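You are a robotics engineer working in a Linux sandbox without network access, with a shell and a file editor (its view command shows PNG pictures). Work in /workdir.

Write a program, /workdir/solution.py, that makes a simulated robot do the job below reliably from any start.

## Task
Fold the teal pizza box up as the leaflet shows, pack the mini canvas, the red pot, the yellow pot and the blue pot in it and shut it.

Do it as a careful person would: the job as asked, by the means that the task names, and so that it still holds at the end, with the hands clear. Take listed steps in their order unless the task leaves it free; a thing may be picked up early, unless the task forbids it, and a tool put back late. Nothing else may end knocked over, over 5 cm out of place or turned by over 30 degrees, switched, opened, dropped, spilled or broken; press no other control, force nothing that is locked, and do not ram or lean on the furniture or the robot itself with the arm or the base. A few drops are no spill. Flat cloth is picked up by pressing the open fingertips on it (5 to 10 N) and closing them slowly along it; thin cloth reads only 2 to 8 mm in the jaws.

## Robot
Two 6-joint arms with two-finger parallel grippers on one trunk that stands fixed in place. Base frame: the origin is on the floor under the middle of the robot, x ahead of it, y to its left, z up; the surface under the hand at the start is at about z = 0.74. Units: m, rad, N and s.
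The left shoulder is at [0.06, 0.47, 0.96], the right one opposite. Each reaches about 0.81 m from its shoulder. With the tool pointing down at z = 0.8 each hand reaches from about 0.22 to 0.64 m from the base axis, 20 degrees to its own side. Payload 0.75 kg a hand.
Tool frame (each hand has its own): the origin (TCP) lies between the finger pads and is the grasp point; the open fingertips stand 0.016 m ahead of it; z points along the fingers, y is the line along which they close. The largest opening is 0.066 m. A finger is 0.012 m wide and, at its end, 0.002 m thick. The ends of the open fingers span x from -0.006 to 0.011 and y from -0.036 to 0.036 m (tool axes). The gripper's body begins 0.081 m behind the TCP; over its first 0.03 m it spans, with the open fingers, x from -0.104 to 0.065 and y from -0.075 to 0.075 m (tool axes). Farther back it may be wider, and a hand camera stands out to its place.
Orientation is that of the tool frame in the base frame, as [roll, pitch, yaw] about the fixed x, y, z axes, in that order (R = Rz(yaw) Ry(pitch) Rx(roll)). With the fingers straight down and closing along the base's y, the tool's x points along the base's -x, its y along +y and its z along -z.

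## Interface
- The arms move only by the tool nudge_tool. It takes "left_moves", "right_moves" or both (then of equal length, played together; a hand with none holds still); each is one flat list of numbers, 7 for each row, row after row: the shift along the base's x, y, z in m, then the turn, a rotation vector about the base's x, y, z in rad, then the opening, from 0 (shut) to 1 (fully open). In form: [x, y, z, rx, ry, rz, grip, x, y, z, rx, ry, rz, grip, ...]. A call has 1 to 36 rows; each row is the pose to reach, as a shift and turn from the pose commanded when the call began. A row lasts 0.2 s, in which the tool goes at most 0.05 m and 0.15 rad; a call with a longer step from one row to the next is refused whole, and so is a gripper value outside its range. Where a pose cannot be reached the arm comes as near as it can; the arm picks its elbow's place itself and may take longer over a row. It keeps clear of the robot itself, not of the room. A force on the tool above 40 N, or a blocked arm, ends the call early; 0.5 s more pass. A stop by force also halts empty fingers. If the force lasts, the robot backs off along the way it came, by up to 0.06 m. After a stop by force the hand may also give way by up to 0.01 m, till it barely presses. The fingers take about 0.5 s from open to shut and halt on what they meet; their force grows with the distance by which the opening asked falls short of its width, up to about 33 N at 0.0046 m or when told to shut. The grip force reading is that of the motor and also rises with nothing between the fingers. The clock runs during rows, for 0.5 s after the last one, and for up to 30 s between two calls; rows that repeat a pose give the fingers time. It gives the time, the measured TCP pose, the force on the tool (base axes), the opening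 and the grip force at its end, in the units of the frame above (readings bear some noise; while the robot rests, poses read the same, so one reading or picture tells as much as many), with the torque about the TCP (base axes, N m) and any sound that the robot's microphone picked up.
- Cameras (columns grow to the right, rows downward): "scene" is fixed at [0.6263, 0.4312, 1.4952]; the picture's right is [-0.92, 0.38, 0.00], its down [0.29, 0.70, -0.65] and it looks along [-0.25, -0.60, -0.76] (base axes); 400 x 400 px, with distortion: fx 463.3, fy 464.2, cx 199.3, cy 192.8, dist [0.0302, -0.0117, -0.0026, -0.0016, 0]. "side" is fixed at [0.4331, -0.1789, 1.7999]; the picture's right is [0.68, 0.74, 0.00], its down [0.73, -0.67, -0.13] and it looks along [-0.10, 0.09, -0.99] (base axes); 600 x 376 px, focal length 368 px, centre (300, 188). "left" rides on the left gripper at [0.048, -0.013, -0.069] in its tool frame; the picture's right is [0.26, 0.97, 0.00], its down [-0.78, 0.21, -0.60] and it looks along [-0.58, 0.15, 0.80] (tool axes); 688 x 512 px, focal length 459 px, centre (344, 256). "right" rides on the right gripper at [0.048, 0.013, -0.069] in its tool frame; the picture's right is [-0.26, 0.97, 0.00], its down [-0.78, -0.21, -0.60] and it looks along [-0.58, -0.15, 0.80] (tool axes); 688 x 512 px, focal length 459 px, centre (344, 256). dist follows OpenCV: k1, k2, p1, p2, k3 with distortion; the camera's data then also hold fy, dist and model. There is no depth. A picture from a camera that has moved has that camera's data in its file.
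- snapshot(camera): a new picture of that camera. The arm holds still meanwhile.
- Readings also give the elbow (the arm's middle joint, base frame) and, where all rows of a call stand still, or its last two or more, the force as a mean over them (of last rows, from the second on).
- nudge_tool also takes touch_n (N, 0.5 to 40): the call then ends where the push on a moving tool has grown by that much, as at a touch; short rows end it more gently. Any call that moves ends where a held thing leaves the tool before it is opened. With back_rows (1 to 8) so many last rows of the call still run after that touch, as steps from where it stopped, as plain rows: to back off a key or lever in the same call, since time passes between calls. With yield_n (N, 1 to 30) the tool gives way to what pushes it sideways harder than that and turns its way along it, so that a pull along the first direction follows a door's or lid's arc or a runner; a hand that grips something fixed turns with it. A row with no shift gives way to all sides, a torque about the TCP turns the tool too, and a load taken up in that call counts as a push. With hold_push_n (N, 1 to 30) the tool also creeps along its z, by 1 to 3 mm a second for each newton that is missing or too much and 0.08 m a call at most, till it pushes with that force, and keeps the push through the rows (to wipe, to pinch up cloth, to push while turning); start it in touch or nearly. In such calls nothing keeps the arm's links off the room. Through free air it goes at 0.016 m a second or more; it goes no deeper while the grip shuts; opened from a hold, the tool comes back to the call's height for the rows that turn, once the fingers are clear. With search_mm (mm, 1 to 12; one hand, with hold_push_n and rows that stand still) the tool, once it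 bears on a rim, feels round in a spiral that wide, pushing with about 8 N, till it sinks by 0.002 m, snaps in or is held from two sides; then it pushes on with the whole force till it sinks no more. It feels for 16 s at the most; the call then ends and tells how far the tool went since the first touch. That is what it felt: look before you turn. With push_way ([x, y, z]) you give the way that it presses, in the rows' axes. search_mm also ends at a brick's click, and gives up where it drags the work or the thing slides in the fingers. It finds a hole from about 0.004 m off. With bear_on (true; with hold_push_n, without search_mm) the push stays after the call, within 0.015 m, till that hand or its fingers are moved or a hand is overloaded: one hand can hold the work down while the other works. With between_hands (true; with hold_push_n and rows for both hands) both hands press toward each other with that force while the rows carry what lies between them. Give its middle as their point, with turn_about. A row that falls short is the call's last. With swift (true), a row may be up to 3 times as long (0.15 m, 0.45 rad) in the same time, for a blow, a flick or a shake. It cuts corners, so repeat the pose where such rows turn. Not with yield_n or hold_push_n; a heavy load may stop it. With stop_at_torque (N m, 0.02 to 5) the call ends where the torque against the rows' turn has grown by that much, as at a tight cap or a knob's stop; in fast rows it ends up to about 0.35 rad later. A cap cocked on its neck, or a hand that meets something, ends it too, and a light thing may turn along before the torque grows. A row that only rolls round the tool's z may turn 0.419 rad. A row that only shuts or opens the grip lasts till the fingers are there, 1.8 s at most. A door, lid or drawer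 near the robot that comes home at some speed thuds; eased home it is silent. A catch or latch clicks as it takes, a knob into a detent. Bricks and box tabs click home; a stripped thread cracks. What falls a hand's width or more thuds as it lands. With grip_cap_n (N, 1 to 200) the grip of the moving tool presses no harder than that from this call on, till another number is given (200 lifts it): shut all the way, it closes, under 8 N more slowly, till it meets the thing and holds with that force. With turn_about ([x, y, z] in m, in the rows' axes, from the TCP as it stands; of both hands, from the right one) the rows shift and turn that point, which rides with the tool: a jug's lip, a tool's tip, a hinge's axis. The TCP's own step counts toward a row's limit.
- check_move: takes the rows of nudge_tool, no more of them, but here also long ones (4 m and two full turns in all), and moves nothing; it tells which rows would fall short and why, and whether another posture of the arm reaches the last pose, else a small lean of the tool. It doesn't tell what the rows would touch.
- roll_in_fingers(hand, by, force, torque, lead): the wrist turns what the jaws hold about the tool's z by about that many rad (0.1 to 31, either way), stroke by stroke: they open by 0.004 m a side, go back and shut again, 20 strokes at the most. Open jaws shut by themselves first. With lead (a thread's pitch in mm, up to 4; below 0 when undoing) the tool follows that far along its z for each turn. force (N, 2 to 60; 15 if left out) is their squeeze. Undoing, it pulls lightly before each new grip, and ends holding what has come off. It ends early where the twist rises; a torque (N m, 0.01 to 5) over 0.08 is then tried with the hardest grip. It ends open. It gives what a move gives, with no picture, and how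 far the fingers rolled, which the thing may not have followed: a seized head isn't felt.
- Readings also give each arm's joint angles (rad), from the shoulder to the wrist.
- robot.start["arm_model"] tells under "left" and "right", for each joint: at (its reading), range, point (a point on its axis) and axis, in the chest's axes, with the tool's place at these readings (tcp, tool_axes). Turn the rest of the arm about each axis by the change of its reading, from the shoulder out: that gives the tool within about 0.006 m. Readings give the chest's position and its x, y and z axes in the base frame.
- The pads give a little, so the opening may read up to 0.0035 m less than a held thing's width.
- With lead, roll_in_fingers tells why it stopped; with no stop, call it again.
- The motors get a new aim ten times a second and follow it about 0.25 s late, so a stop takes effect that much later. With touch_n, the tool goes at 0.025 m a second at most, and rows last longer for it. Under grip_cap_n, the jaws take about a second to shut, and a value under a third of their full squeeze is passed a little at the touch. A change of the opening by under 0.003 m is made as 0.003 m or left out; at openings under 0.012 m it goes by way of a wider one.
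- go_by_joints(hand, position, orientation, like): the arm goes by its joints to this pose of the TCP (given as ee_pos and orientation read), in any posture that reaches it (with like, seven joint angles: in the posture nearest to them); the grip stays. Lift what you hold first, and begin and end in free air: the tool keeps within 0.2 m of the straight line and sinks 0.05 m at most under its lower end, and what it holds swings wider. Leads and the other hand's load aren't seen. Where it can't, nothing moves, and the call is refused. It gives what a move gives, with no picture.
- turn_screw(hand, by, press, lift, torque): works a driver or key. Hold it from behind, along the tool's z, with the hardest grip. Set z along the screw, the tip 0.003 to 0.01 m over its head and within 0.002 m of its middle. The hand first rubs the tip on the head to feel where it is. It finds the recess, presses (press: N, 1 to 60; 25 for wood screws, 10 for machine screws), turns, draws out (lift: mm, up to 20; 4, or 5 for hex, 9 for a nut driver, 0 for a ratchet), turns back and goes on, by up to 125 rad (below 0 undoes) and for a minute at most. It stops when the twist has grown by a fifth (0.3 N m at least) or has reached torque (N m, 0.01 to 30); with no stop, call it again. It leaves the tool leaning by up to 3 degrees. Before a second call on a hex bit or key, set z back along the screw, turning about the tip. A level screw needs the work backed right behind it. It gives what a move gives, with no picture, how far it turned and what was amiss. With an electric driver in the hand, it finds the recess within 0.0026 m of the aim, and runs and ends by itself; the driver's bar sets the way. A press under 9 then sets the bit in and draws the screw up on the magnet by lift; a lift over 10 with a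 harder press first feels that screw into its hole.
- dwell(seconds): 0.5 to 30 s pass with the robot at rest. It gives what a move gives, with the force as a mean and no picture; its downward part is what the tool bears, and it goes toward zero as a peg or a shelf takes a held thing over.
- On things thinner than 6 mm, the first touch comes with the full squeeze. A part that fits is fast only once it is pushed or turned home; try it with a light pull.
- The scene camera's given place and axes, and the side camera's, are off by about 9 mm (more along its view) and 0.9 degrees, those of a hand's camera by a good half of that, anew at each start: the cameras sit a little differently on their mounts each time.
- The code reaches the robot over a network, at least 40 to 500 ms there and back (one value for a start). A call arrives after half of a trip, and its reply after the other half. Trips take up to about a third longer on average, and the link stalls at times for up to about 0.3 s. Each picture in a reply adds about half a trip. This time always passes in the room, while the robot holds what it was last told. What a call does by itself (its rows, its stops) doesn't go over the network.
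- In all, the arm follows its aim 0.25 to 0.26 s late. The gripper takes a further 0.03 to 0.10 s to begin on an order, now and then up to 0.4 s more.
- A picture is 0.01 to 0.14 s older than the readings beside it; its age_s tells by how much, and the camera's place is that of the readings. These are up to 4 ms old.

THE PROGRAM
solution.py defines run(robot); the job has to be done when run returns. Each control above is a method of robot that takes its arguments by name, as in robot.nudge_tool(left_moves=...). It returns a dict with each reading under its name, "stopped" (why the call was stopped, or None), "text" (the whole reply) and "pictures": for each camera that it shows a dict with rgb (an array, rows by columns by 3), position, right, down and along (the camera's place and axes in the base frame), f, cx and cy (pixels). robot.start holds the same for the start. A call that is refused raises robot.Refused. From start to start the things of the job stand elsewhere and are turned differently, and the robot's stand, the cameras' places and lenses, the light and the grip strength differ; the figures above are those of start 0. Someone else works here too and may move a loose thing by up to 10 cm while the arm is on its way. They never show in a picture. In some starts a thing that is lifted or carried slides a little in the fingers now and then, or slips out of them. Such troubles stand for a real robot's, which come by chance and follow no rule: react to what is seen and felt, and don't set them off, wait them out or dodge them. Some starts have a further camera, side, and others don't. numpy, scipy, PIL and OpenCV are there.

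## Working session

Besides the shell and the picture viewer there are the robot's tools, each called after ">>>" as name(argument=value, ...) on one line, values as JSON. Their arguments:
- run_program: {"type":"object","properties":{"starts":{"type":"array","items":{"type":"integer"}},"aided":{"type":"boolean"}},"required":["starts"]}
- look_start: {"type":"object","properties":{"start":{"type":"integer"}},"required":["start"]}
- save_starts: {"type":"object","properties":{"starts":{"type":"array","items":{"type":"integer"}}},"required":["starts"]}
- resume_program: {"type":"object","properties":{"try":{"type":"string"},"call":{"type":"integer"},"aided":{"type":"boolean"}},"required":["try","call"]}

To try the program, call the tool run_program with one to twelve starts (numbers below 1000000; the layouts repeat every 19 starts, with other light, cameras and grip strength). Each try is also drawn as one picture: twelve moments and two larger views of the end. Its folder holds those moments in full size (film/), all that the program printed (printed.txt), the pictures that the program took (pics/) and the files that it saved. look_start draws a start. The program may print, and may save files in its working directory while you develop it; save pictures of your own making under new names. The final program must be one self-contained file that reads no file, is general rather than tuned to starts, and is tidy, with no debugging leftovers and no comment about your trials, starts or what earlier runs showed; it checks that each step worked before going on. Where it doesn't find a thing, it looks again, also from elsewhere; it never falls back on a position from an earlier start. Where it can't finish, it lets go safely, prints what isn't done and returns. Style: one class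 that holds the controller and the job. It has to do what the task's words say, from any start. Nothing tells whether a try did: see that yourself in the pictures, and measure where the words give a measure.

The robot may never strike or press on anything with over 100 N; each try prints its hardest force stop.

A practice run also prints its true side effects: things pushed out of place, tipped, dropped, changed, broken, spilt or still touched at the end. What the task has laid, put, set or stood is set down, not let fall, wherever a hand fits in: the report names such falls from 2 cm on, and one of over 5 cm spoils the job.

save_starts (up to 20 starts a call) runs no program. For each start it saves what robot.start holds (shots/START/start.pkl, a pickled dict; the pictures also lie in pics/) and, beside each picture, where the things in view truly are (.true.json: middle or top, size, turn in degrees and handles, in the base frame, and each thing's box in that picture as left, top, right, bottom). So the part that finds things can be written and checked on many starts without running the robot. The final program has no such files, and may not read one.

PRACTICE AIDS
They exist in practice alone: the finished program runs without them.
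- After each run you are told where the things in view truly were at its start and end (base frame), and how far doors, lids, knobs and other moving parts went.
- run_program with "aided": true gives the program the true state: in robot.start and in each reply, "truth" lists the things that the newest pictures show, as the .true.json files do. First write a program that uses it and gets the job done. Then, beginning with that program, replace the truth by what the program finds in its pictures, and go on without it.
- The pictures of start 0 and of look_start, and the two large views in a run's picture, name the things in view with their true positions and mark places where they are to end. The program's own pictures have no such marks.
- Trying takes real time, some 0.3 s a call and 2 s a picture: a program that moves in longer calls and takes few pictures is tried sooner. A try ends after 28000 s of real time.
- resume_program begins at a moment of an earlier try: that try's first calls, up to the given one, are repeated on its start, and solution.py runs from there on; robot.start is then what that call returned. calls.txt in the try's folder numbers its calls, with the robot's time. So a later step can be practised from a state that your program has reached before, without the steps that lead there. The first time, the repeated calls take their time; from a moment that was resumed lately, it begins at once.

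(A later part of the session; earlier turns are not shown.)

```bash
cd /workdir; cat jd.py; cat lg.sh; cat src/g_end.py
```

```text
import sys,pickle,copy,time,glob,traceback
from job import *
import job,ut
SH={'right side':'Rs','left side':'Ls','right front ear':'Rfe','left front ear':'Lfe','right back ear':'Rbe','left back ear':'Lbe','front wall':'fw','wall top':'top','inner wall':'iw','back wall':'bw','lid':'lid','right wing':'Rw','left wing':'Lw','flap':'flap'}
def tname(n): return n.replace('teal pizza box ','').replace('lid wing','wing').replace('lid flap','flap')
class Dev(PizzaBoxJob):
    def __init__(s,robot,state=None):
        s.t0=time.time(); s.n=0; s.tr={}; s.fresh={}; s.views=[]; s.states={}; s.logf=open('log.txt','w',buffering=1); s.title=''; s.fails=[]
        super().__init__(robot)
        if state:
            S=pickle.load(open(glob.glob(f'/workdir/runs/{state[0]:03d}_start{state[1]}/states.pkl')[0],'rb')); s.__dict__.update(S[state[2]])
        s.upd(robot.start)
    def log(s,*a): print(s.n,*a,file=s.logf)
    def upd(s,r):
        if r.get('truth'): s.fresh={tname(t['name']):t for t in r['truth']}; s.tr.update(s.fresh)
    def call(s,control,**k):
        r=super().call(control,**k); s.n+=1; s.upd(r)
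        x=[l[:150] for l in r['text'].split('\n') if 'reach' in l or 'heard' in l or 'short' in l]
        if r.get('stopped') or x: s.log('!!',r.get('stopped'),x)
        return r
    def tb(s):
        t=s.tr.get('teal pizza box')
        return t and np.r_[np.array(t['centre'][:2])*1000,t['yaw'],t['tilt']]
    def truth(s):
        t=s.tb()
        if t is None: return ''
        return f"| {t[0]:.0f},{t[1]:.0f},{t[2]%360:.0f}"+(f' t{t[3]:.0f}' if t[3]>1 else '')+' '+' '.join(f"{v}={s.tr[k]['now']:.0f}" for k,v in SH.items() if k in s.fresh and abs(s.tr[k]['now'])>1.5)
    def err(s):
        t=s.tb()
        if t is None: return ''
        e=s.box_place()-t[:3]
        return f"e({e[0]:.0f},{e[1]:.0f},{wrap(e[2]):.1f},t{s.mean[BOX][3]-t[3]:.0f}) "+' '.join(f"{v}{s.angle(k)-s.tr[k]['now']:+.0f}" for k,v in SH.items() if k in s.fresh and abs(s.angle(k)-s.tr[k]['now'])>3.5)
    def move_both(s,ways,**k):
        try: super().move_both(ways,**k)
        finally:
            f=sys._getframe(1); f=f.f_back if f.f_code.co_name=='move' else f; I=np.linalg.inv(s.frame); s.keep()
            s.log(f'  m {f.f_code.co_name}:{f.f_lineno}',*(f"{h[0]}{(I@s.tip(h))[:3,3].round().astype(int)} e{(I[:3,:3]@(s.tip(h)-s.goal(h))[:3,3]).round().astype(int)} o{s.width(h):.1f}/{s.squeeze(h):.0f}" for h in SIDE if h in ways or s.arms[h].busy),s.truth())
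    def absorb(s,v):
        r=super().absorb(v); s.log(f'  v {len(s.views)-1} {v.camera} {r:.0f}',s.err()); return r
    def spot(s,v,name,near=None):
        r=super().spot(v,name,near)
        if name in s.tr and (near is not None or r[0]>1): s.log(f'  s {len(s.views)-1} {v.camera} {name} {"near" if near is not None else ""} {r[0]:.1f}',(r[1][:2,3]-np.array(s.tr[name]['centre'][:2])*1000).round())
        return r
    def view(s,camera,reply=None):
        v=super().view(camera,reply); v.n=s.n; p=dict(v.picture)
        s.views.append(dict(camera=camera,jpg=cv2.imencode('.png',p.pop('rgb'))[1],picture=p,joints=getattr(v,'joints',None),opening=getattr(v,'opening',None),truth=copy.deepcopy(s.tr),fresh=list(s.fresh),n=s.n,mean=s.mean.copy(),cov=s.cov.copy(),title=s.title))
        return v
    def keep(s): s.states[s.n]=copy.deepcopy({k:v for k,v in s.__dict__.items() if k not in('robot','views','states','reading','logf','fresh','arms','tr','outlooks','t0')}|dict(arms={h:SimpleNamespace(**dict(vars(a),backdrop=-1.0)) for h,a in s.arms.items()},tr={k:v for k,v in s.tr.items() if k in THINGS or k=='teal pizza box'}))
    def dump(s): pickle.dump(s.views,open('views.pkl','wb')); pickle.dump(s.states,open('states.pkl','wb'))
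    def go(s,first=0,last=99,tries=4,pre=None):
        try:
            for k,(title,step) in list(enumerate(s.steps()))[first:last+1]:
                s.title=title; n=[0]
                def wrapped():
                    n[0]+=1
                    if n[0]>tries: raise KeyboardInterrupt
                    try: (pre if pre and k==first and n[0]==1 else step)()
                    except Setback as e:
                        tb=traceback.extract_tb(e.__traceback__); s.log('SETBACK',e,[f'{f.name}:{f.lineno}' for f in tb[1:] if 'job' in f.filename],s.truth()); s.fails.append(f'{k}:{s.n}:{str(e)[:50]}'); raise
                t=s.attempt(wrapped); s.keep(); s.log(f'STEP {k} {title} t={s.reading["clock"]:.0f} wall={time.time()-s.t0:.0f} cpu={time.process_time():.0f}',s.truth(),s.err())
                if t: print('FAILED',k,end=' '); break
            else:
                for h in SIDE: s.park(h)
        except KeyboardInterrupt: print('FAILED',k,end=' ')
        except Exception: print(traceback.format_exc()[-500:])
        finally: s.dump(); print(s.fails,s.truth())
def load(run,st='*'):
    V=pickle.load(open(glob.glob(f'/workdir/runs/{run:03d}_start{st}/views.pkl')[0],'rb'))
    for v in V: v['picture']['rgb']=cv2.imdecode(v.pop('jpg'),1)
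    return V
class Off(PizzaBoxJob):
    "offline replay"
    def __init__(s):
        class R: start=ut.start(17)
        super().__init__(R)
    def mk(s,d):
        v=SimpleNamespace(camera=d['camera'],picture=d['picture'],teal=tealness(d['picture']['rgb']),card=tealness(d['picture']['rgb'],4),joints=d['joints'],opening=d['opening']); s.mask_robot(v); return v
    def draw(s,v,g=.7):
        im=(255*(v.picture['rgb']/255)**g).astype(np.uint8); pn,e=s.visible_edges(v,s.mean)
        for u in project(v.picture,on_panels(s.panels_in_camera(v,s.mean),pn,e[0])): cv2.circle(im,tuple(np.int32(u*8).tolist()),12,(255,255,0),-1,shift=3)
        if v.camera in SIDE:
            for k in(-1,1): cv2.polylines(im,[np.int32(project(v.picture,carry(s.tip_in_camera(v,s.mean),finger_outline(v.opening,k))))],False,(255,0,255))
        return im
def truebox(T):
    b=ut.boxpose({('teal pizza box '+k if 'teal' not in k else k).replace(' flap',' lid flap'):t for k,t in T.items()}); return np.array([b[0]*1000,b[1]*1000,np.degrees(b[2])])
#!/bin/sh
# lg.sh rundir from to [pattern]
grep -v "peer\|rise" runs/$1*/log.txt | awk -v a=$2 -v b=$3 '$1>=a && $1<=b' | grep -E "${4:-.}" | sed -E 's/ (Rs|Ls|Rfe|Lfe)=(8[5-9]|9[0-9])//g; s/ (Rbe|Lbe)=(-[0-9]+|88|89|90)//g; s/   m / /; s/ +/ /g; s/\[ /[/g; s/_front_wall//' | cut -c1-${W:-150}
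    # --------------------------------------------------------------------------- packing

    def plan_packing(self, name):
        """The most upright way for the left hand to take a thing and set it in its berth."""
        berth = carry(box_pose(self.mean), (*BERTHS[name], 2 * HALF_CARD))
        for lean in range(0, 26, 5):
            grasp = self.grasp('left', name, lean)
            for look in (90, 105) if grasp is not None else ():
                motion = self.delivery(name, grasp, berth, self.box_place()[2] + look)
                if self.reaches('left', motion @ grasp, shift(OVER_WALL * Z) @ motion @ grasp,
                                shift(OVER_WALL * Z) @ grasp):
                    return grasp, motion
        return None

    def packed(self, name):
        """Whether a thing lies in the box, clear of where the wings and the flap will go."""
        points = carry(np.linalg.inv(box_pose(self.mean)) @ self.places[name], THINGS[name].points)
        return abs(points[:, :2]).max() < 76

    def pack(self, name):
        if self.arms['left'].busy:
            self.carry_box(FOR_PACKING)
            self.drop_front()
            self.inspect(('right', 0, 120, -120, 190), ('left', 0, -40, 130, 150), ('left', 0, 0, 90, 100))
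        for _ in range(4):
            self.locate(name)
            if self.packed(name):
                return
            plan = self.plan_packing(name)
            if plan:
                self.transfer('left', name, *plan)
                self.disturb(3, 1)
            else:
                self.set_aside(name, self.box_points(), 630)
        raise Setback(f'the {name} is not in the box')

    def shut(self):
        """Push the lid over with the right hand while a left finger tucks the flap in."""
        def left(y, height, force=(0, 0, 0)):
            return self.at((0, y, height), tool(180, 45, 270), 0, force=force)

        def right(angle, reach, lean, room=0, push=0):
            wall = about(END_HINGE * Y + HALF_CARD * Z, X, min(angle, 90))
            lid = wall @ about((END_HINGE + WALL) * Y + HALF_CARD * Z, X, max(angle - 90, 0))
            point = carry(lid, (0, END_HINGE + WALL + reach, HALF_CARD - 2 - room))
            return self.finger_at(point, tool(180, lean, 90), -Y, np.interp(angle, (95, 130), (OPEN, 0)),
                                  force=push * lid[:3, 2])

        def tuck():
            self.grab_front()
            self.carry_box(FOR_LID)
            self.drop_front()
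            self.inspect(('right', 0, 150, -120, 200), ('left', 0, -60, 130, 140))
            self.park('right')
            self.glide('left', left(-84, 85))
            self.move('left', left(-84, 60), left(-84, 54, -8 * Z), step=8)
            self.arms['left'].busy, self.suspicions = True, LID_STATES
            self.glide('right', right(40, 260, 45))
            self.move('right', right(20, 230, 58), right(20, 162, 58))
            self.move('right', *(right(*way, push=1) for way in (
                (45, 158, 58), (70, 150, 50), (90, 130, 38), (110, 100, 30), (130, 85, 25), (145, 80, 25),
                (158, 80, 25))), step=12)
            self.move('left', left(-100, 62), left(-105, 92))
            self.move('left', left(-68, 98, 2 * Y), step=8)
            self.move_both({'left': [left(-76, 62, 2 * Y)], 'right': [right(170, 80, 25, push=2)]}, step=6)
            self.move('left', left(-110, 66), left(-140, 100))
            self.arms['left'].busy = False

        self.inspect(('right', 0, 90, -120, 170), ('left', 0, -80, 130, 130))
        if self.lid_angle() < 150:
            tuck()
        else:
            self.park('left')
            self.glide('right', right(165, 80, 25, room=50))
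        self.suspicions = LID_STATES
        self.move('right', right(180, 80, 25, push=10), step=5, wait=2)
        self.pause(7)
        self.move('right', right(180, 80, 25, room=2), right(180, 80, 25, room=60), step=10)
        self.expect({'back wall': 89, 'lid': 92, 'flap': 86}, 3)
        self.disturb(5, 2)
        self.inspect(('right', 0, 0, -120, 180), ('left', 0, -40, 110, 150))
        if abs(self.lid_angle() - 181) > 5:
            raise Setback('the lid is not shut')

    # --------------------------------------------------------------------------- the job

    def let_go(self):
        """Set down what the hands hold, open them and take them away."""
        for hand in sorted(SIDE, key=lambda hand: self.arms[hand].busy):
            arm = self.arms[hand]
            moves = [lambda: self.move(hand, arm.unload, step=12)] if arm.unload else []
            moves += [lambda: self.move(hand, Aim(self.tip(hand), min(self.width(hand) + 16, OPEN)), wait=2),
                      lambda: self.move(hand, Aim(self.goal(hand) @ shift(-45 * Z)), step=15),
                      lambda: self.park(hand)]
            for move in moves:
                with suppress(Setback):
                    move()
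            arm.busy, arm.unload = False, None
        self.assume(LEVEL, (TABLE, 0, 0), (0.3, 0.1, 0.1))

    def steps(self):
        yield 'finding the blank', self.find_blank
        for hand in ('right', 'left'):
            yield f'sighting the {hand} arm', partial(self.calibrate, hand)
        yield 'finding the things', self.find_things
        yield 'making room', self.clear_workplace
        yield 'raising the sides', self.fold_sides
        yield 'turning the front ears in', self.fold_front_ears
        yield 'locking the front wall', self.fold_front_wall
        yield 'turning the back ears in', self.fold_back_ears
        yield 'raising the lid', self.raise_lid
        yield 'folding the wings', self.fold_wings
        yield 'folding the flap', self.fold_flap
        for name in THINGS:
            yield f'packing the {name}', partial(self.pack, name)
        yield 'shutting the box', self.shut

    def attempt(self, step):
        """Do a step; after a setback let go and try again. Gives the last setback if it fails."""
        for _ in range(4):
            try:
                return step()
            except Setback as setback:
                trouble = setback
                self.let_go()
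                self.disturb(8, 4)
        return trouble

    def run(self):
        steps = list(self.steps())
        for done, (title, step) in enumerate(steps):
            trouble = self.attempt(step)
            if trouble:
                print(f'Stopped at {title}: {trouble}. Not done: {", ".join(name for name, _ in steps[done:])}.')
                return
        for hand in SIDE:
            with suppress(Setback):
                self.park(hand)
        print('The box is folded, packed and shut.')


def run(robot):
    PizzaBoxJob(robot).run()
```

```bash
cd /workdir; for s in 114 115 118 119 120 127; do echo == $s; grep -n "STEP\|SETBACK" runs/076_start$s/log.txt | cut -c1-110 | head -30 | tail -22 | awk '{printf "%s | ", $0} END{print ""}' | sed 's/STEP //g' | cut -c1-900; done
```

```text
== 114
13:13 0 finding the blank t=14 wall=25 cpu=4 | 285,-173,147  e(-5,-4,-0.6,t-0)  | 30:38 1 sighting the right arm t=56 wall=74 cpu=7 | 285,-173,147  e(5,-3,-0.2,t-0)  | 48:64 2 sighting the left arm t=102 wall=134 cpu=10 | 285,-173,147  e(0,1,0.6,t0)  | 56:73 3 finding the things t=120 wall=160 cpu=15 | 285,-173,147  e(0,1,0.6,t0)  | 95:125 4 making room t=204 wall=261 cpu=17 | 285,-173,147  e(0,1,0.6,t0)  | 205:265 5 raising the sides t=457 wall=630 cpu=21 | 404,-67,165 Rs=86 Ls=87 Rfe=-9 Lfe=-10 Rbe=-10 e(-2,1 | 235:311 6 turning the front ears in t=576 wall=800 cpu=23 | 372,-31,180 Ls=87 Rfe=88 Lfe=88 Rbe=-9 Lbe=-1 | 293:384 7 locking the front wall t=711 wall=1006 cpu=25 | 372,-37,180 Ls=89 Rfe=90 Lfe=90 Rbe=-9 Lbe=-10  | 316:419 8 turning the back ears in t=801 wall=1157 cpu=26 | 374,-40,181 Rs=91 Ls=89 Rfe=90 Lfe=90 Rbe=80  | 334:443 9 raising the lid t=852 wall=1252 cpu=27 | 384,-1
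== 115
13:13 0 finding the blank t=16 wall=27 cpu=5 | 400,-52,191  e(15,-17,-2.9,t-0)  | 30:37 1 sighting the right arm t=60 wall=75 cpu=7 | 400,-52,191  e(14,-17,-2.3,t-0)  | 48:63 2 sighting the left arm t=100 wall=126 cpu=10 | 400,-52,191  e(-5,-1,0.5,t-0)  | 55:69 3 finding the things t=112 wall=141 cpu=12 | 400,-52,191  e(-5,-1,0.5,t-0)  | 56:69 4 making room t=112 wall=141 cpu=12 | 400,-52,191  e(-5,-1,0.5,t-0)  | 101:122 SETBACK stopped in row 1 (right hand): the force on the tool passed its limit at 40 N (the readings ar | 205:261 5 raising the sides t=449 wall=605 cpu=18 | 419,-62,169 Rs=86 Ls=86 Rfe=-9 Lfe=-8 Rbe=-9 e(-5,-1, | 235:306 6 turning the front ears in t=568 wall=760 cpu=19 | 374,-31,180 Ls=86 Rfe=88 Lfe=88 Rbe=-9 Lbe=-8 | 292:381 7 locking the front wall t=706 wall=959 cpu=21 | 374,-35,179 Ls=89 Rfe=90 Lfe=90 Rbe=-9 Lbe=-8 fw | 315:414 8 turning the back ears in t=796 wall=
== 118
13:13 0 finding the blank t=15 wall=27 cpu=4 | 495,-113,179  e(3,-12,-2.2,t-0)  | 30:37 1 sighting the right arm t=55 wall=73 cpu=7 | 495,-113,179  e(5,-10,-1.6,t0)  | 48:63 2 sighting the left arm t=85 wall=112 cpu=10 | 495,-113,179  e(-3,-0,-0.3,t0)  | 54:66 3 finding the things t=90 wall=120 cpu=11 | 495,-113,179  e(-3,-0,-0.3,t0)  | 55:66 4 making room t=90 wall=120 cpu=11 | 495,-113,179  e(-3,-0,-0.3,t0)  | 169:211 5 raising the sides t=343 wall=489 cpu=15 | 418,-77,175 Rs=86 Ls=86 Rfe=-9 Lfe=-8 Rbe=-9 e(-4,-1, | 199:257 6 turning the front ears in t=458 wall=640 cpu=17 | 371,-31,180 Ls=86 Rfe=88 Lfe=88 Rbe=-9 Lbe=-8 | 259:334 7 locking the front wall t=597 wall=839 cpu=19 | 369,-34,181 Ls=89 Rfe=90 Lfe=90 Rbe=-9 Lbe=-8 fw | 282:369 8 turning the back ears in t=684 wall=996 cpu=20 | 370,-36,180 Rs=90 Ls=89 Rfe=90 Lfe=90 Rbe=85 L | 300:393 9 raising the lid t=733 wall=1084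 cpu=21 | 3
== 119
13:13 0 finding the blank t=16 wall=27 cpu=5 | 480,-18,200  e(6,-7,-0.6,t-0)  | 30:37 1 sighting the right arm t=57 wall=86 cpu=7 | 480,-18,200  e(6,-6,-0.1,t-0)  | 48:63 2 sighting the left arm t=95 wall=132 cpu=10 | 480,-18,200  e(1,0,0.6,t-0)  | 57:75 3 finding the things t=116 wall=162 cpu=12 | 480,-18,200  e(1,0,0.6,t-0)  | 76:99 SETBACK there is no way to move the mini canvas aside ['clear_workplace:1267', 'set_aside:1249'] | 480,- | 83:107 4 making room t=157 wall=214 cpu=14 | 480,-18,200  e(1,0,0.6,t0)  | 216:272 5 raising the sides t=458 wall=670 cpu=18 | 408,-72,171 Rs=86 Ls=86 Rfe=-7 Lfe=-8 Rbe=-7 e(-0,-2, | 246:318 6 turning the front ears in t=574 wall=840 cpu=19 | 371,-32,180 Ls=86 Rfe=88 Lfe=88 Rbe=-7 Lbe=-8 | 302:391 7 locking the front wall t=706 wall=1046 cpu=21 | 369,-38,180 Ls=89 Rfe=90 Lfe=90 Rbe=-7 Lbe=-8 f | 325:426 8 turning the back ears in t=794 wall=1196 cpu=22
== 120
13:13 0 finding the blank t=14 wall=23 cpu=4 | 353,-101,156  e(-9,2,-0.1,t-0)  | 30:38 1 sighting the right arm t=53 wall=77 cpu=6 | 353,-101,156  e(-10,1,-0.6,t0)  | 48:64 2 sighting the left arm t=90 wall=125 cpu=9 | 353,-101,156  e(-3,-2,-1.5,t0)  | 56:73 3 finding the things t=108 wall=150 cpu=11 | 353,-101,156  e(-3,-2,-1.5,t0)  | 83:108 4 making room t=163 wall=229 cpu=13 | 353,-101,156  e(-3,-2,-1.5,t0)  | 192:248 5 raising the sides t=409 wall=602 cpu=17 | 416,-56,167 Rs=87 Ls=86 Rfe=-11 Lfe=-9 Rbe=-11 e(-2,- | 222:294 6 turning the front ears in t=524 wall=758 cpu=19 | 371,-25,182 Ls=87 Rfe=88 Lfe=88 Rbe=-11 Lbe=- | 277:365 7 locking the front wall t=651 wall=956 cpu=21 | 369,-30,182 Ls=89 Rfe=90 Lfe=90 Rbe=-11 Lbe=-9 f | 299:399 8 turning the back ears in t=736 wall=1103 cpu=22 | 369,-28,182 Rs=89 Ls=89 Rfe=90 Lfe=90 Rbe=88  | 317:423 9 raising the lid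 t=784 wall=1201 cpu=23 | 
== 127
13:13 0 finding the blank t=15 wall=25 cpu=4 | 341,-256,145  e(-6,4,1.0,t-0)  | 30:38 1 sighting the right arm t=57 wall=83 cpu=7 | 341,-256,145  e(-6,4,0.7,t0)  | 48:64 2 sighting the left arm t=87 wall=124 cpu=9 | 341,-256,145  e(-4,2,0.3,t0)  | 56:73 3 finding the things t=104 wall=149 cpu=12 | 341,-256,145  e(-4,2,0.3,t0)  | 87:112 4 making room t=160 wall=221 cpu=13 | 341,-256,145  e(-4,2,0.3,t0)  | 188:231 SETBACK stopped in row 4 (right hand): the force on the tool passed its limit at 41 N (the readings ar | 241:301 5 raising the sides t=484 wall=716 cpu=19 | 436,-72,168 Rs=87 Ls=86 Rfe=-11 Lfe=-7 Rbe=-11 e(-4,2 | 271:347 6 turning the front ears in t=602 wall=891 cpu=20 | 371,-29,180 Ls=86 Rfe=88 Lfe=87 Rbe=-11 Lbe=- | 332:424 7 locking the front wall t=740 wall=1101 cpu=22 | 367,-29,181 Ls=89 Rfe=90 Lfe=90 Rbe=-11 Lbe=-7  | 355:458 8 turning the back ears in t=829 wall=1261 cpu=
```

```bash
cd /workdir; cat > lg.sh <<'E'
#!/bin/sh
# lg.sh rundir from to [pattern]
grep -v "peer\|rise" runs/$1*/log.txt | awk -v a=$2 -v b=$3 '$1>=a && $1<=b' | grep -E "${4:-.}" | sed -E 's/ (Rs|Ls|Rfe|Lfe)=(8[5-9]|9[0-9])//g; s/ (fw|top|iw)=(8[7-9]|9[0-2])//g; s/ (Rbe|Lbe)=(-[0-9]+|88|89|90)//g; s/   m / /; s/ +/ /g; s/\[ /[/g; s/_front_wall//' | cut -c1-${W:-150}
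E
W=170 ./lg.sh 076_start114 293 334; echo; W=170 ./lg.sh 076_start120 283 299 "fold_ear"
```

```text
294 fold_ear:1548 l[95 -128 34] e[1 1 1] o51.2/0 r[1 121 6] e[1 1 0] o66.0/0 | 372,-31,180 Rfe=-9
296 clamp:1361 l[93 -127 33] e[-1 2 -1] o2.2/14 r[1 121 6] e[1 1 0] o66.0/1 | 372,-31,180 Rfe=-10
297 fold_ear:1551 l[66 -53 33] e[1 -1 -1] o2.2/14 r[1 121 6] e[1 1 0] o66.0/1 | 372,-31,180 Rfe=149
299 fold_ear:1554 l[46 -87 32] e[2 1 -2] o2.2/14 r[1 121 6] e[1 1 0] o66.0/1 | 372,-31,180 Lfe=-10
300 fold_ear:1555 l[44 -88 32] e[-1 0 -1] o30.1/0 r[1 121 6] e[1 1 0] o66.0/1 | 372,-31,180 Lfe=-10
303 fold_ear:1548 l[-94 -131 35] e[0 -1 2] o50.3/0 r[1 121 6] e[1 1 0] o66.0/1 | 372,-31,180 Lfe=-10
305 clamp:1361 l[-95 -128 31] e[-1 1 -2] o2.2/17 r[1 121 6] e[1 1 0] o66.0/0 | 372,-31,180 Lfe=-11
306 fold_ear:1551 l[-65 -52 32] e[0 0 -2] o2.2/17 r[1 121 6] e[1 1 0] o66.0/1 | 372,-31,180 Lfe=149
308 fold_ear:1554 l[-45 -88 32] e[-1 1 -1] o2.1/17 r[1 121 6] e[1 1 0] o66.0/1 | 372,-31,180
309 fold_ear:1555 l[-44 -89 31] e[0 -1 -2] o30.1/0 r[1 121 6] e[1 1 0] o66.0/1 | 372,-31,180
311 STEP 6 turning the front ears in t=576 wall=800 cpu=23 | 372,-31,180 e(-2,1,0.2,t-0) 
321 v 44 right 76 e(-1,2,0.2,t-0) 
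321 v 44 left 241 e(-2,1,0.5,t-0) 
325 grab_side:1569 r[87 30 19] e[1 0 1] o44.9/0 | 372,-31,180
327 clamp:1361 r[87 29 16] e[0 -1 -2] o1.8/33 | 373,-31,180
329 raise:1609 l[61 -206 58] e[1 0 1] o66.0/0 r[86 29 17] e[0 -1 -1] o1.8/33 | 373,-31,180
331 raise:1611 r[73 31 69] e[0 1 -1] o1.8/33 | 379,-32,180 t16
332 raise:1612 l[61 -161 57] e[1 1 0] o66.0/0 r[72 30 70] e[0 0 0] o1.8/33 | 379,-32,180 t16
333 raise:1613 r[84 32 17] e[-2 2 -1] o1.9/33 | 376,-36,179 fw=13 top=6 iw=5
334 raise:1616 l[58 -64 76] e[-2 2 7] o65.5/0 r[85 35 16] e[-2 5 -2] o1.9/33 | 376,-39,178

283 fold_ear:1555 l[45 -89 32] e[0 -1 -1] o30.2/0 r[2 119 5] e[2 -1 -1] o65.9/0 | 372,-25,182 Lfe=-9
286 fold_ear:1548 l[-94 -131 35] e[0 -2 2] o50.2/0 r[1 118 5] e[1 -2 -1] o65.9/0 | 372,-25,182 Lfe=-9
289 fold_ear:1551 l[-65 -52 32] e[0 0 -2] o2.4/12 r[2 119 4] e[2 -1 -1] o65.9/0 | 372,-25,182 Lfe=149
291 fold_ear:1554 l[-44 -88 32] e[0 1 -1] o2.4/12 r[2 118 5] e[2 -2 -1] o65.9/0 | 372,-25,182
292 fold_ear:1555 l[-45 -89 32] e[0 0 -1] o30.2/0 r[2 118 5] e[2 -2 -1] o65.9/0 | 372,-25,182
```

```bash
cd /workdir; W=170 ./lg.sh 076_start114 385 443; echo; W=170 ./lg.sh 076_start120 366 399 "fold_ear| v "; echo;  W=170 ./lg.sh 076_start127 425 458 "fold_ear| v "
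```

```text
396 v 48 right 99 e(-3,2,0.6,t-0) 
396 v 48 left 133 e(-3,1,0.7,t-0) 
398 grab_front:1705 l[0 -89 22] e[0 -1 0] o39.0/0 | 372,-37,180
400 clamp:1361 l[-1 -88 20] e[-1 0 -2] o8.5/23 | 372,-38,180
401 carry_box:1731 l[-1 -87 20] e[-1 1 -2] o8.5/23 | 372,-38,180
403 fold_ear:1548 l[-1 -87 21] e[-1 1 -1] o8.5/23 r[95 129 35] e[0 -1 1] o48.8/0 | 372,-38,180
405 clamp:1361 l[-1 -88 20] e[-1 0 -2] o8.5/22 r[94 128 32] e[-1 -1 -1] o2.2/14 | 372,-38,180
406 !! None ['right hand out of reach, approached as far as the arm can: row 30 (row 30: the arm would meet the other arm; short by 0.005 m and 0.105 rad)']
406 fold_ear:1551 l[-1 -87 21] e[-1 1 -1] o8.5/23 r[59 59 33] e[-7 7 0] o2.2/14 | 373,-38,180 Rbe=138
408 fold_ear:1554 l[-2 -89 21] e[-2 -1 -1] o8.5/23 r[42 95 32] e[-2 7 -2] o2.5/14 | 374,-37,181 Rbe=81
409 fold_ear:1555 l[-2 -90 20] e[-2 -2 -2] o8.5/22 r[38 94 32] e[-6 6 -2] o30.4/0 | 375,-36,181 Rbe=80
412 fold_ear:1548 l[-2 -89 21] e[-2 -1 -1] o8.5/23 r[-102 135 35] e[-7 6 1] o50.4/0 | 375,-36,181
414 clamp:1361 l[-2 -89 20] e[-2 -1 -2] o8.5/23 r[-99 139 30] e[-4 9 -3] o2.2/14 | 374,-36,181
415 fold_ear:1551 l[0 -86 20] e[0 2 -2] o8.5/23 r[-64 45 33] e[1 -7 -1] o2.5/11 | 370,-40,179 Rbe=80 Lbe=156
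417 fold_ear:1554 l[-2 -86 20] e[-2 2 -2] o8.5/22 r[-40 82 31] e[4 -7 -2] o2.4/11 | 374,-40,181 Rbe=80 Lbe=100
418 fold_ear:1555 l[-1 -86 20] e[-1 2 -2] o8.5/23 r[-53 94 32] e[-8 6 -2] o30.4/0 | 374,-40,181 Rbe=80
419 STEP 8 turning the back ears in t=801 wall=1157 cpu=26 | 374,-40,181 Rbe=80 e(-5,4,-0.3,t0) Rbe+8
420 carry_box:1731 l[1 -89 20] e[1 -1 -2] o8.5/23 | 393,-11,165 Rbe=80
421 carry_box:1731 l[3 -86 19] e[3 2 -3] o9.5/21 | 392,0,164 t27 bw=-10 lid=-2
427 v 50 scene 141 e(11,5,3.9,t0) Rbe+8
427 v 50 right 112 e(-4,-1,1.5,t-1) Rbe+8
429 take_panel:1762 l[11 -78 12] e[12 10 -10] o8.7/19 r[8 341 -47] e[-8 3 -1] o66.0/0 | 381,-5,163 t32 lid=-2
431 clamp:1361 l[11 -78 12] e[12 10 -10] o8.7/19 r[10 336 -46] e[-6 -2 0] o1.8/33 | 380,-5,163 t32 lid=-3
432 raise_lid:1800 l[5 -84 20] e[5 4 -2] o9.0/20 r[9 265 176] e[-6 2 0] o3.6/33 | 382,-14,162 t4 lid=25 flap=-2
433 swing:1772 l[4 -85 20] e[4 3 -2] o9.9/20 r[4 77 235] e[-10 4 -1] o3.2/33 | 381,-14,160 t7 lid=65 flap=-11
435 swing:1775 l[3 -82 21] e[3 6 -1] o8.9/20 r[8 297 140] e[-7 1 1] o3.2/33 | 382,-16,162 t3 lid=18 flap=-2
436 swing:1776 l[4 -82 19] e[4 6 -3] o8.7/18 r[7 297 140] e[-8 2 1] o34.2/0 | 384,-15,163 lid=22
437 swing:1777 l[4 -82 19] e[4 6 -3] o8.7/18 r[5 362 186] e[-9 1 1] o34.2/0 | 384,-15,163 Rbe=82
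443 v 52 scene 122 e(-11,-4,1.6,t-0) Rbe+7 flap+4
443 v 52 right 102 e(-6,-4,0.8,t-0) Rbe+6 Lbe+6 flap+9
443 STEP 9 raising the lid t=852 wall=1252 cpu=27 | 384,-15,163 Rbe=82 e(-6,-4,0.8,t-0) Rbe+6 Lbe+6 flap+9

377 v 46 right 126 e(-1,-2,-1.0,t0) 
377 v 46 left 116 e(-2,-2,-1.0,t0) 
383 fold_ear:1548 l[0 -90 19] e[0 -2 -3] o8.4/23 r[95 129 35] e[1 -1 1] o50.0/0 | 369,-27,182
386 fold_ear:1551 l[1 -89 19] e[1 -1 -3] o8.4/23 r[66 49 34] e[1 -3 0] o2.4/12 | 368,-28,182 Rbe=149
388 fold_ear:1554 l[1 -90 18] e[1 -2 -4] o8.4/23 r[44 87 33] e[-1 -1 -1] o2.4/12 | 368,-28,182
389 fold_ear:1555 l[1 -89 19] e[1 -1 -3] o8.4/23 r[45 88 32] e[0 0 -2] o30.2/0 | 368,-28,182
392 fold_ear:1548 l[1 -89 19] e[1 -1 -3] o8.4/23 r[-93 130 34] e[2 0 1] o50.2/0 | 368,-28,182
395 fold_ear:1551 l[1 -89 19] e[1 -1 -3] o8.4/23 r[-63 49 33] e[3 -3 -1] o2.4/12 | 368,-28,182 Lbe=149
397 fold_ear:1554 l[1 -89 19] e[1 -1 -3] o8.4/24 r[-42 87 31] e[3 -2 -3] o2.4/12 | 369,-28,182
398 fold_ear:1555 l[1 -89 19] e[1 -1 -3] o8.4/23 r[-44 89 32] e[0 1 -2] o30.2/0 | 369,-28,182

436 v 50 right 81 e(-4,1,0.3,t0) 
436 v 50 left 125 e(-4,2,0.3,t0) 
443 fold_ear:1548 l[0 -89 19] e[0 -1 -3] o8.4/24 r[95 130 33] e[1 0 0] o49.6/0 | 368,-29,181
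445 fold_ear:1551 l[-1 -88 20] e[-1 0 -2] o8.4/24 r[55 59 33] e[-11 7 0] o2.3/14 | 368,-30,181 Rbe=133
447 fold_ear:1554 l[-2 -89 20] e[-2 -1 -2] o8.4/24 r[38 97 30] e[-7 9 -3] o2.7/14 | 371,-28,182 Rbe=78
448 fold_ear:1555 l[-2 -89 20] e[-2 -1 -2] o8.4/23 r[34 95 32] e[-11 7 -1] o29.8/0 | 371,-28,182 Rbe=78
451 fold_ear:1548 l[-2 -89 20] e[-2 -1 -2] o8.4/23 r[-104 139 33] e[-11 9 -1] o49.8/0 | 371,-28,182
454 fold_ear:1551 l[-4 -86 19] e[-4 2 -3] o8.6/24 r[-62 43 31] e[4 -8 -2] o4.6/12 | 371,-33,181 Rbe=78 Lbe=149 bw=-2
456 fold_ear:1554 l[-4 -86 19] e[-4 2 -3] o8.4/24 r[-40 80 31] e[4 -8 -2] o3.2/11 | 374,-32,182 Rbe=78 Lbe=100
457 fold_ear:1555 l[-3 -86 18] e[-3 2 -4] o8.4/23 r[-56 98 33] e[-11 9 0] o30.2/0 | 373,-32,182 Rbe=78 Lbe=81
```

```bash
cd /workdir; grep -H '!!' runs/076*/log.txt | grep -v "heard\|held thing" | sed -E 's/runs\/076_start//; s/\/log.txt//; s/hand out of reach, approached as far as the arm can//; s/the force on the tool passed its limit/force/' | cut -c1-170
```

```text
114:406 !! None ['right : row 30 (row 30: the arm would meet the other arm; short by 0.005 m and 0.105 rad)']
115:122 !! stopped in row 1 (right hand): force at 40 N (the readings are from after the stop); the commanded pose is now the measured one []
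115:401 !! None ['right : row 30 (row 30: the arm would meet the other arm; short by 0.006 m and 0.122 rad)']
115:590 !! stopped in row 33 (right hand): force at 41 N (the readings are from after the stop); the commanded pose is now the measured one []
118:356 !! None ['right : row 31 (row 31: the arm would meet the other arm; short by 0.005 m and 0.105 rad)']
118:544 !! stopped in row 35 (right hand): force at 40 N (the readings are from after the stop); the commanded pose is now the measured one []
118:580 !! stopped in row 35 (right hand): force at 40 N (the readings are from after the stop); the commanded pose is now the measured one []
118:616 !! stopped in row 35 (right hand): force at 40 N (the readings are from after the stop); the commanded pose is now the measured one []
119:413 !! None ['right : row 31 (row 31: the arm would meet the other arm; short by 0.007 m and 0.122 rad)']
119:612 !! stopped in row 35 (right hand): force at 40 N (the readings are from after the stop); the commanded pose is now the measured one []
119:649 !! stopped in row 35 (right hand): force at 40 N (the readings are from after the stop); the commanded pose is now the measured one []
119:686 !! stopped in row 35 (right hand): force at 40 N (the readings are from after the stop); the commanded pose is now the measured one []
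121:712 !! stopped in row 3 (left hand): force at 41 N (the readings are from after the stop); the commanded pose is now the measured one []
127:231 !! stopped in row 4 (right hand): force at 41 N (the readings are from after the stop); the commanded pose is now the measured one []
127:445 !! None ['right : row 29 (row 29: the arm would meet the other arm; short by 0.005 m and 0.087 rad)']
```

```bash
cd /workdir; grep "STEP 9\|STEP 10\|STEP 11" runs/076_start{118,120}/log.txt | cut -c1-60;  W=170 ./lg.sh 076_start120 424 480 "take_panel|swing| v |carry"; echo; W=170 ./lg.sh 076_start118 394 426 "take_panel|swing| v |carry"
```

```text
runs/076_start118/log.txt:393 STEP 9 raising the lid t=733 w
runs/076_start118/log.txt:418 STEP 10 folding the wings t=79
runs/076_start118/log.txt:434 STEP 11 folding the flap t=835
runs/076_start120/log.txt:423 STEP 9 raising the lid t=784 w
runs/076_start120/log.txt:448 STEP 10 folding the wings t=84
runs/076_start120/log.txt:464 STEP 11 folding the flap t=883
424 carry_box:1731 l[9 -84 15] e[9 4 -7] o8.4/23 | 382,-1,165 t19 lid=3
430 v 52 scene 207 e(-4,-6,-1.3,t-1) 
430 v 52 right 190 e(-3,-6,-0.8,t-1) 
432 take_panel:1762 l[8 -84 16] e[8 4 -6] o8.4/23 r[118 249 91] e[-1 1 -1] o65.9/0 | 382,-1,165 t19 lid=3
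435 swing:1772 l[8 -85 17] e[8 3 -5] o8.6/23 r[77 244 99] e[3 1 -2] o2.4/23 | 382,0,164 t18 Rw=146 flap=-40
437 swing:1775 l[8 -85 18] e[8 3 -4] o8.6/23 r[96 235 111] e[0 0 -1] o1.9/23 | 381,0,164 t17 Rw=86 flap=-21
438 swing:1776 l[8 -84 18] e[8 4 -4] o8.6/23 r[95 234 113] e[-1 -1 1] o34.0/0 | 381,0,164 t17 lid=2 Rw=86 flap=-21
439 swing:1777 l[8 -84 18] e[8 4 -4] o8.6/23 r[95 272 182] e[-2 0 -2] o34.0/0 | 381,0,164 t17 lid=2 Rw=86 flap=-21
441 take_panel:1762 l[9 -84 17] e[9 4 -5] o8.6/23 r[-92 247 88] e[0 -3 -1] o65.9/0 | 380,-1,164 t18 lid=2 flap=-21
444 swing:1772 l[9 -83 18] e[9 5 -4] o8.6/23 r[-50 247 97] e[-2 3 -2] o2.4/23 | 384,-2,166 t18 Lw=145 flap=-37
446 swing:1775 l[9 -83 18] e[9 5 -4] o8.6/23 r[-70 239 110] e[0 1 1] o1.9/22 | 384,-3,166 t18 lid=2 Lw=86 flap=-21
447 swing:1776 l[9 -83 18] e[9 5 -4] o8.6/23 r[-70 238 109] e[0 0 0] o34.0/0 | 383,-3,166 t18 lid=2 Lw=86 flap=-21
448 swing:1777 l[9 -83 18] e[9 5 -4] o8.6/23 r[-72 273 179] e[0 0 -2] o34.0/0 | 383,-3,166 t18 lid=2 Lw=86 flap=-21
449 carry_box:1731 l[2 -89 18] e[2 -1 -4] o8.4/23 | 391,-3,167 bw=32
455 v 54 scene 255 e(-2,-7,-2.0,t0) 
455 v 54 right 132 e(-3,-7,-1.5,t-0) 
457 take_panel:1762 l[2 -88 18] e[2 -1 -4] o8.4/23 r[1 289 132] e[1 -3 3] o65.9/0 | 391,-4,167 lid=2 Lw=86 flap=-21
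460 swing:1772 l[1 -87 18] e[1 1 -4] o8.4/23 r[2 267 132] e[3 -2 0] o2.2/23 | 389,-5,166 lid=5 Rw=86 Lw=86 flap=116
462 swing:1775 l[1 -87 18] e[1 1 -4] o8.4/23 r[0 276 137] e[1 0 0] o1.9/23 | 390,-5,166 lid=5 Lw=86 flap=69
463 swing:1776 l[1 -87 18] e[1 1 -4] o8.4/23 r[1 277 138] e[1 0 0] o33.5/0 | 390,-5,166 lid=4 Lw=86 flap=68
464 swing:1777 l[1 -87 18] e[1 1 -4] o8.4/23 r[-1 259 215] e[0 1 0] o33.5/0 | 390,-5,166 lid=4 Lw=86 flap=68
465 carry_box:1731 l[2 -92 18] e[2 -4 -4] o8.4/23 | 410,30,166 lid=4 Rw=86 flap=68
478 v 57 right 136 e(-2,-8,-1.3,t-0) 
478 v 57 left 98 e(-1,-7,-1.2,t-0) 
478 v 57 left 102 e(-1,-7,-1.1,t-0) 

394 carry_box:1731 l[7 -85 17] e[7 3 -5] o8.8/17 | 385,-4,164 t19
400 v 45 scene 126 e(-2,-3,-0.4,t1) 
400 v 45 right 125 e(-2,-1,-0.2,t-1) 
402 take_panel:1762 l[9 -83 16] e[9 5 -6] o8.8/18 r[116 255 85] e[-5 4 -2] o66.1/0 | 381,-5,164 t19
405 swing:1772 l[7 -84 20] e[7 5 -2] o8.8/20 r[79 249 96] e[2 2 -1] o3.2/33 | 381,-3,162 t19 lid=-6 Rw=146 flap=-35
407 swing:1775 l[9 -80 20] e[9 8 -2] o8.8/20 r[98 241 108] e[0 0 0] o2.1/33 | 379,-6,162 t18 Rw=91 flap=-10
408 swing:1776 l[9 -80 20] e[9 8 -2] o8.8/20 r[95 242 108] e[-3 2 0] o33.9/0 | 379,-6,162 t18 Rw=86 flap=-10
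409 swing:1777 l[9 -80 20] e[9 8 -2] o8.8/20 r[95 283 176] e[-5 3 -2] o33.9/0 | 379,-6,162 t18 Rw=86 flap=-10
411 take_panel:1762 l[9 -81 19] e[9 7 -3] o8.8/20 r[-93 256 83] e[-3 1 -3] o66.1/0 | 379,-6,162 t18 flap=-10
414 swing:1772 l[9 -82 19] e[9 7 -3] o8.8/20 r[-52 253 92] e[-6 3 -4] o2.1/33 | 384,-7,166 t19 lid=-4 Lw=140 flap=-31
416 swing:1775 l[9 -82 19] e[9 7 -3] o8.8/20 r[-71 247 106] e[-3 3 -1] o2.1/33 | 384,-7,166 t19 lid=-4 Lw=79 flap=-14
417 swing:1776 l[9 -81 19] e[9 7 -3] o8.8/20 r[-72 246 107] e[-5 2 0] o33.9/0 | 384,-7,166 t19 lid=-2 Lw=79 flap=-14
418 swing:1777 l[9 -81 19] e[9 7 -3] o8.8/20 r[-72 285 174] e[-4 1 -2] o33.9/0 | 383,-7,166 t19 lid=-2 Lw=79 flap=-14
419 carry_box:1731 l[1 -91 18] e[1 -3 -4] o8.8/20 | 392,-6,166 Rbe=86 Lbe=91 bw=33
425 v 47 scene 0 e(-14,-6,-2.2,t0) flap-5
425 v 47 right 108 e(-5,-3,0.1,t0) 
```

```bash
cd /workdir; grep "STEP\|SETBACK" runs/076_start121/log.txt | cut -c1-200 | tail -14
```

```text
13 STEP 0 finding the blank t=20 wall=27 cpu=5 | 433,-260,114  e(-3,3,2.6,t0) 
37 STEP 1 sighting the right arm t=71 wall=84 cpu=8 | 433,-260,114  e(0,0,0.4,t0) 
63 STEP 2 sighting the left arm t=108 wall=129 cpu=11 | 433,-260,114  e(2,-1,-0.0,t0) 
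84 STEP 3 finding the things t=153 wall=185 cpu=18 | 433,-260,114  e(2,-1,-0.0,t0) 
93 SETBACK the red pot is not in the jaws ['clear_workplace:1267', 'set_aside:1247', 'transfer:1179'] | 433,-260,114 
163 STEP 4 making room t=290 wall=334 cpu=21 | 433,-260,114  e(2,-1,-0.0,t0) 
520 STEP 5 raising the sides t=1011 wall=1302 cpu=32 | 417,-61,169 Rs=84 Ls=84 e(-2,-1,-0.0,t-0) Rfe-10 Lfe-11 Rbe-10
565 STEP 6 turning the front ears in t=1140 wall=1473 cpu=34 | 367,-30,180 Ls=85 Rfe=88 Lfe=88 e(2,0,-0.1,t-0) Rbe-10 Lbe-9
634 SETBACK the tabs have not clicked ['fold_front_wall:1697', 'latch_front_wall:1678'] | 364,-33,180 Ls=85 Rfe=88 Lfe=88 fw=46 top=33 iw=71
687 SETBACK the front wall is not in the jaws ['fold_front_wall:1697', 'latch_front_wall:1661'] | 363,-34,181 Rs=86 Ls=86 Rfe=87 Lfe=87 fw=67 top=8 iw=106
712 SETBACK stopped in row 3 (left hand): the force on the tool passed its limit at 41 N (the readings are from after the stop); the commanded pose is now the measured one ['fold_front_wall:1697', 'la
```

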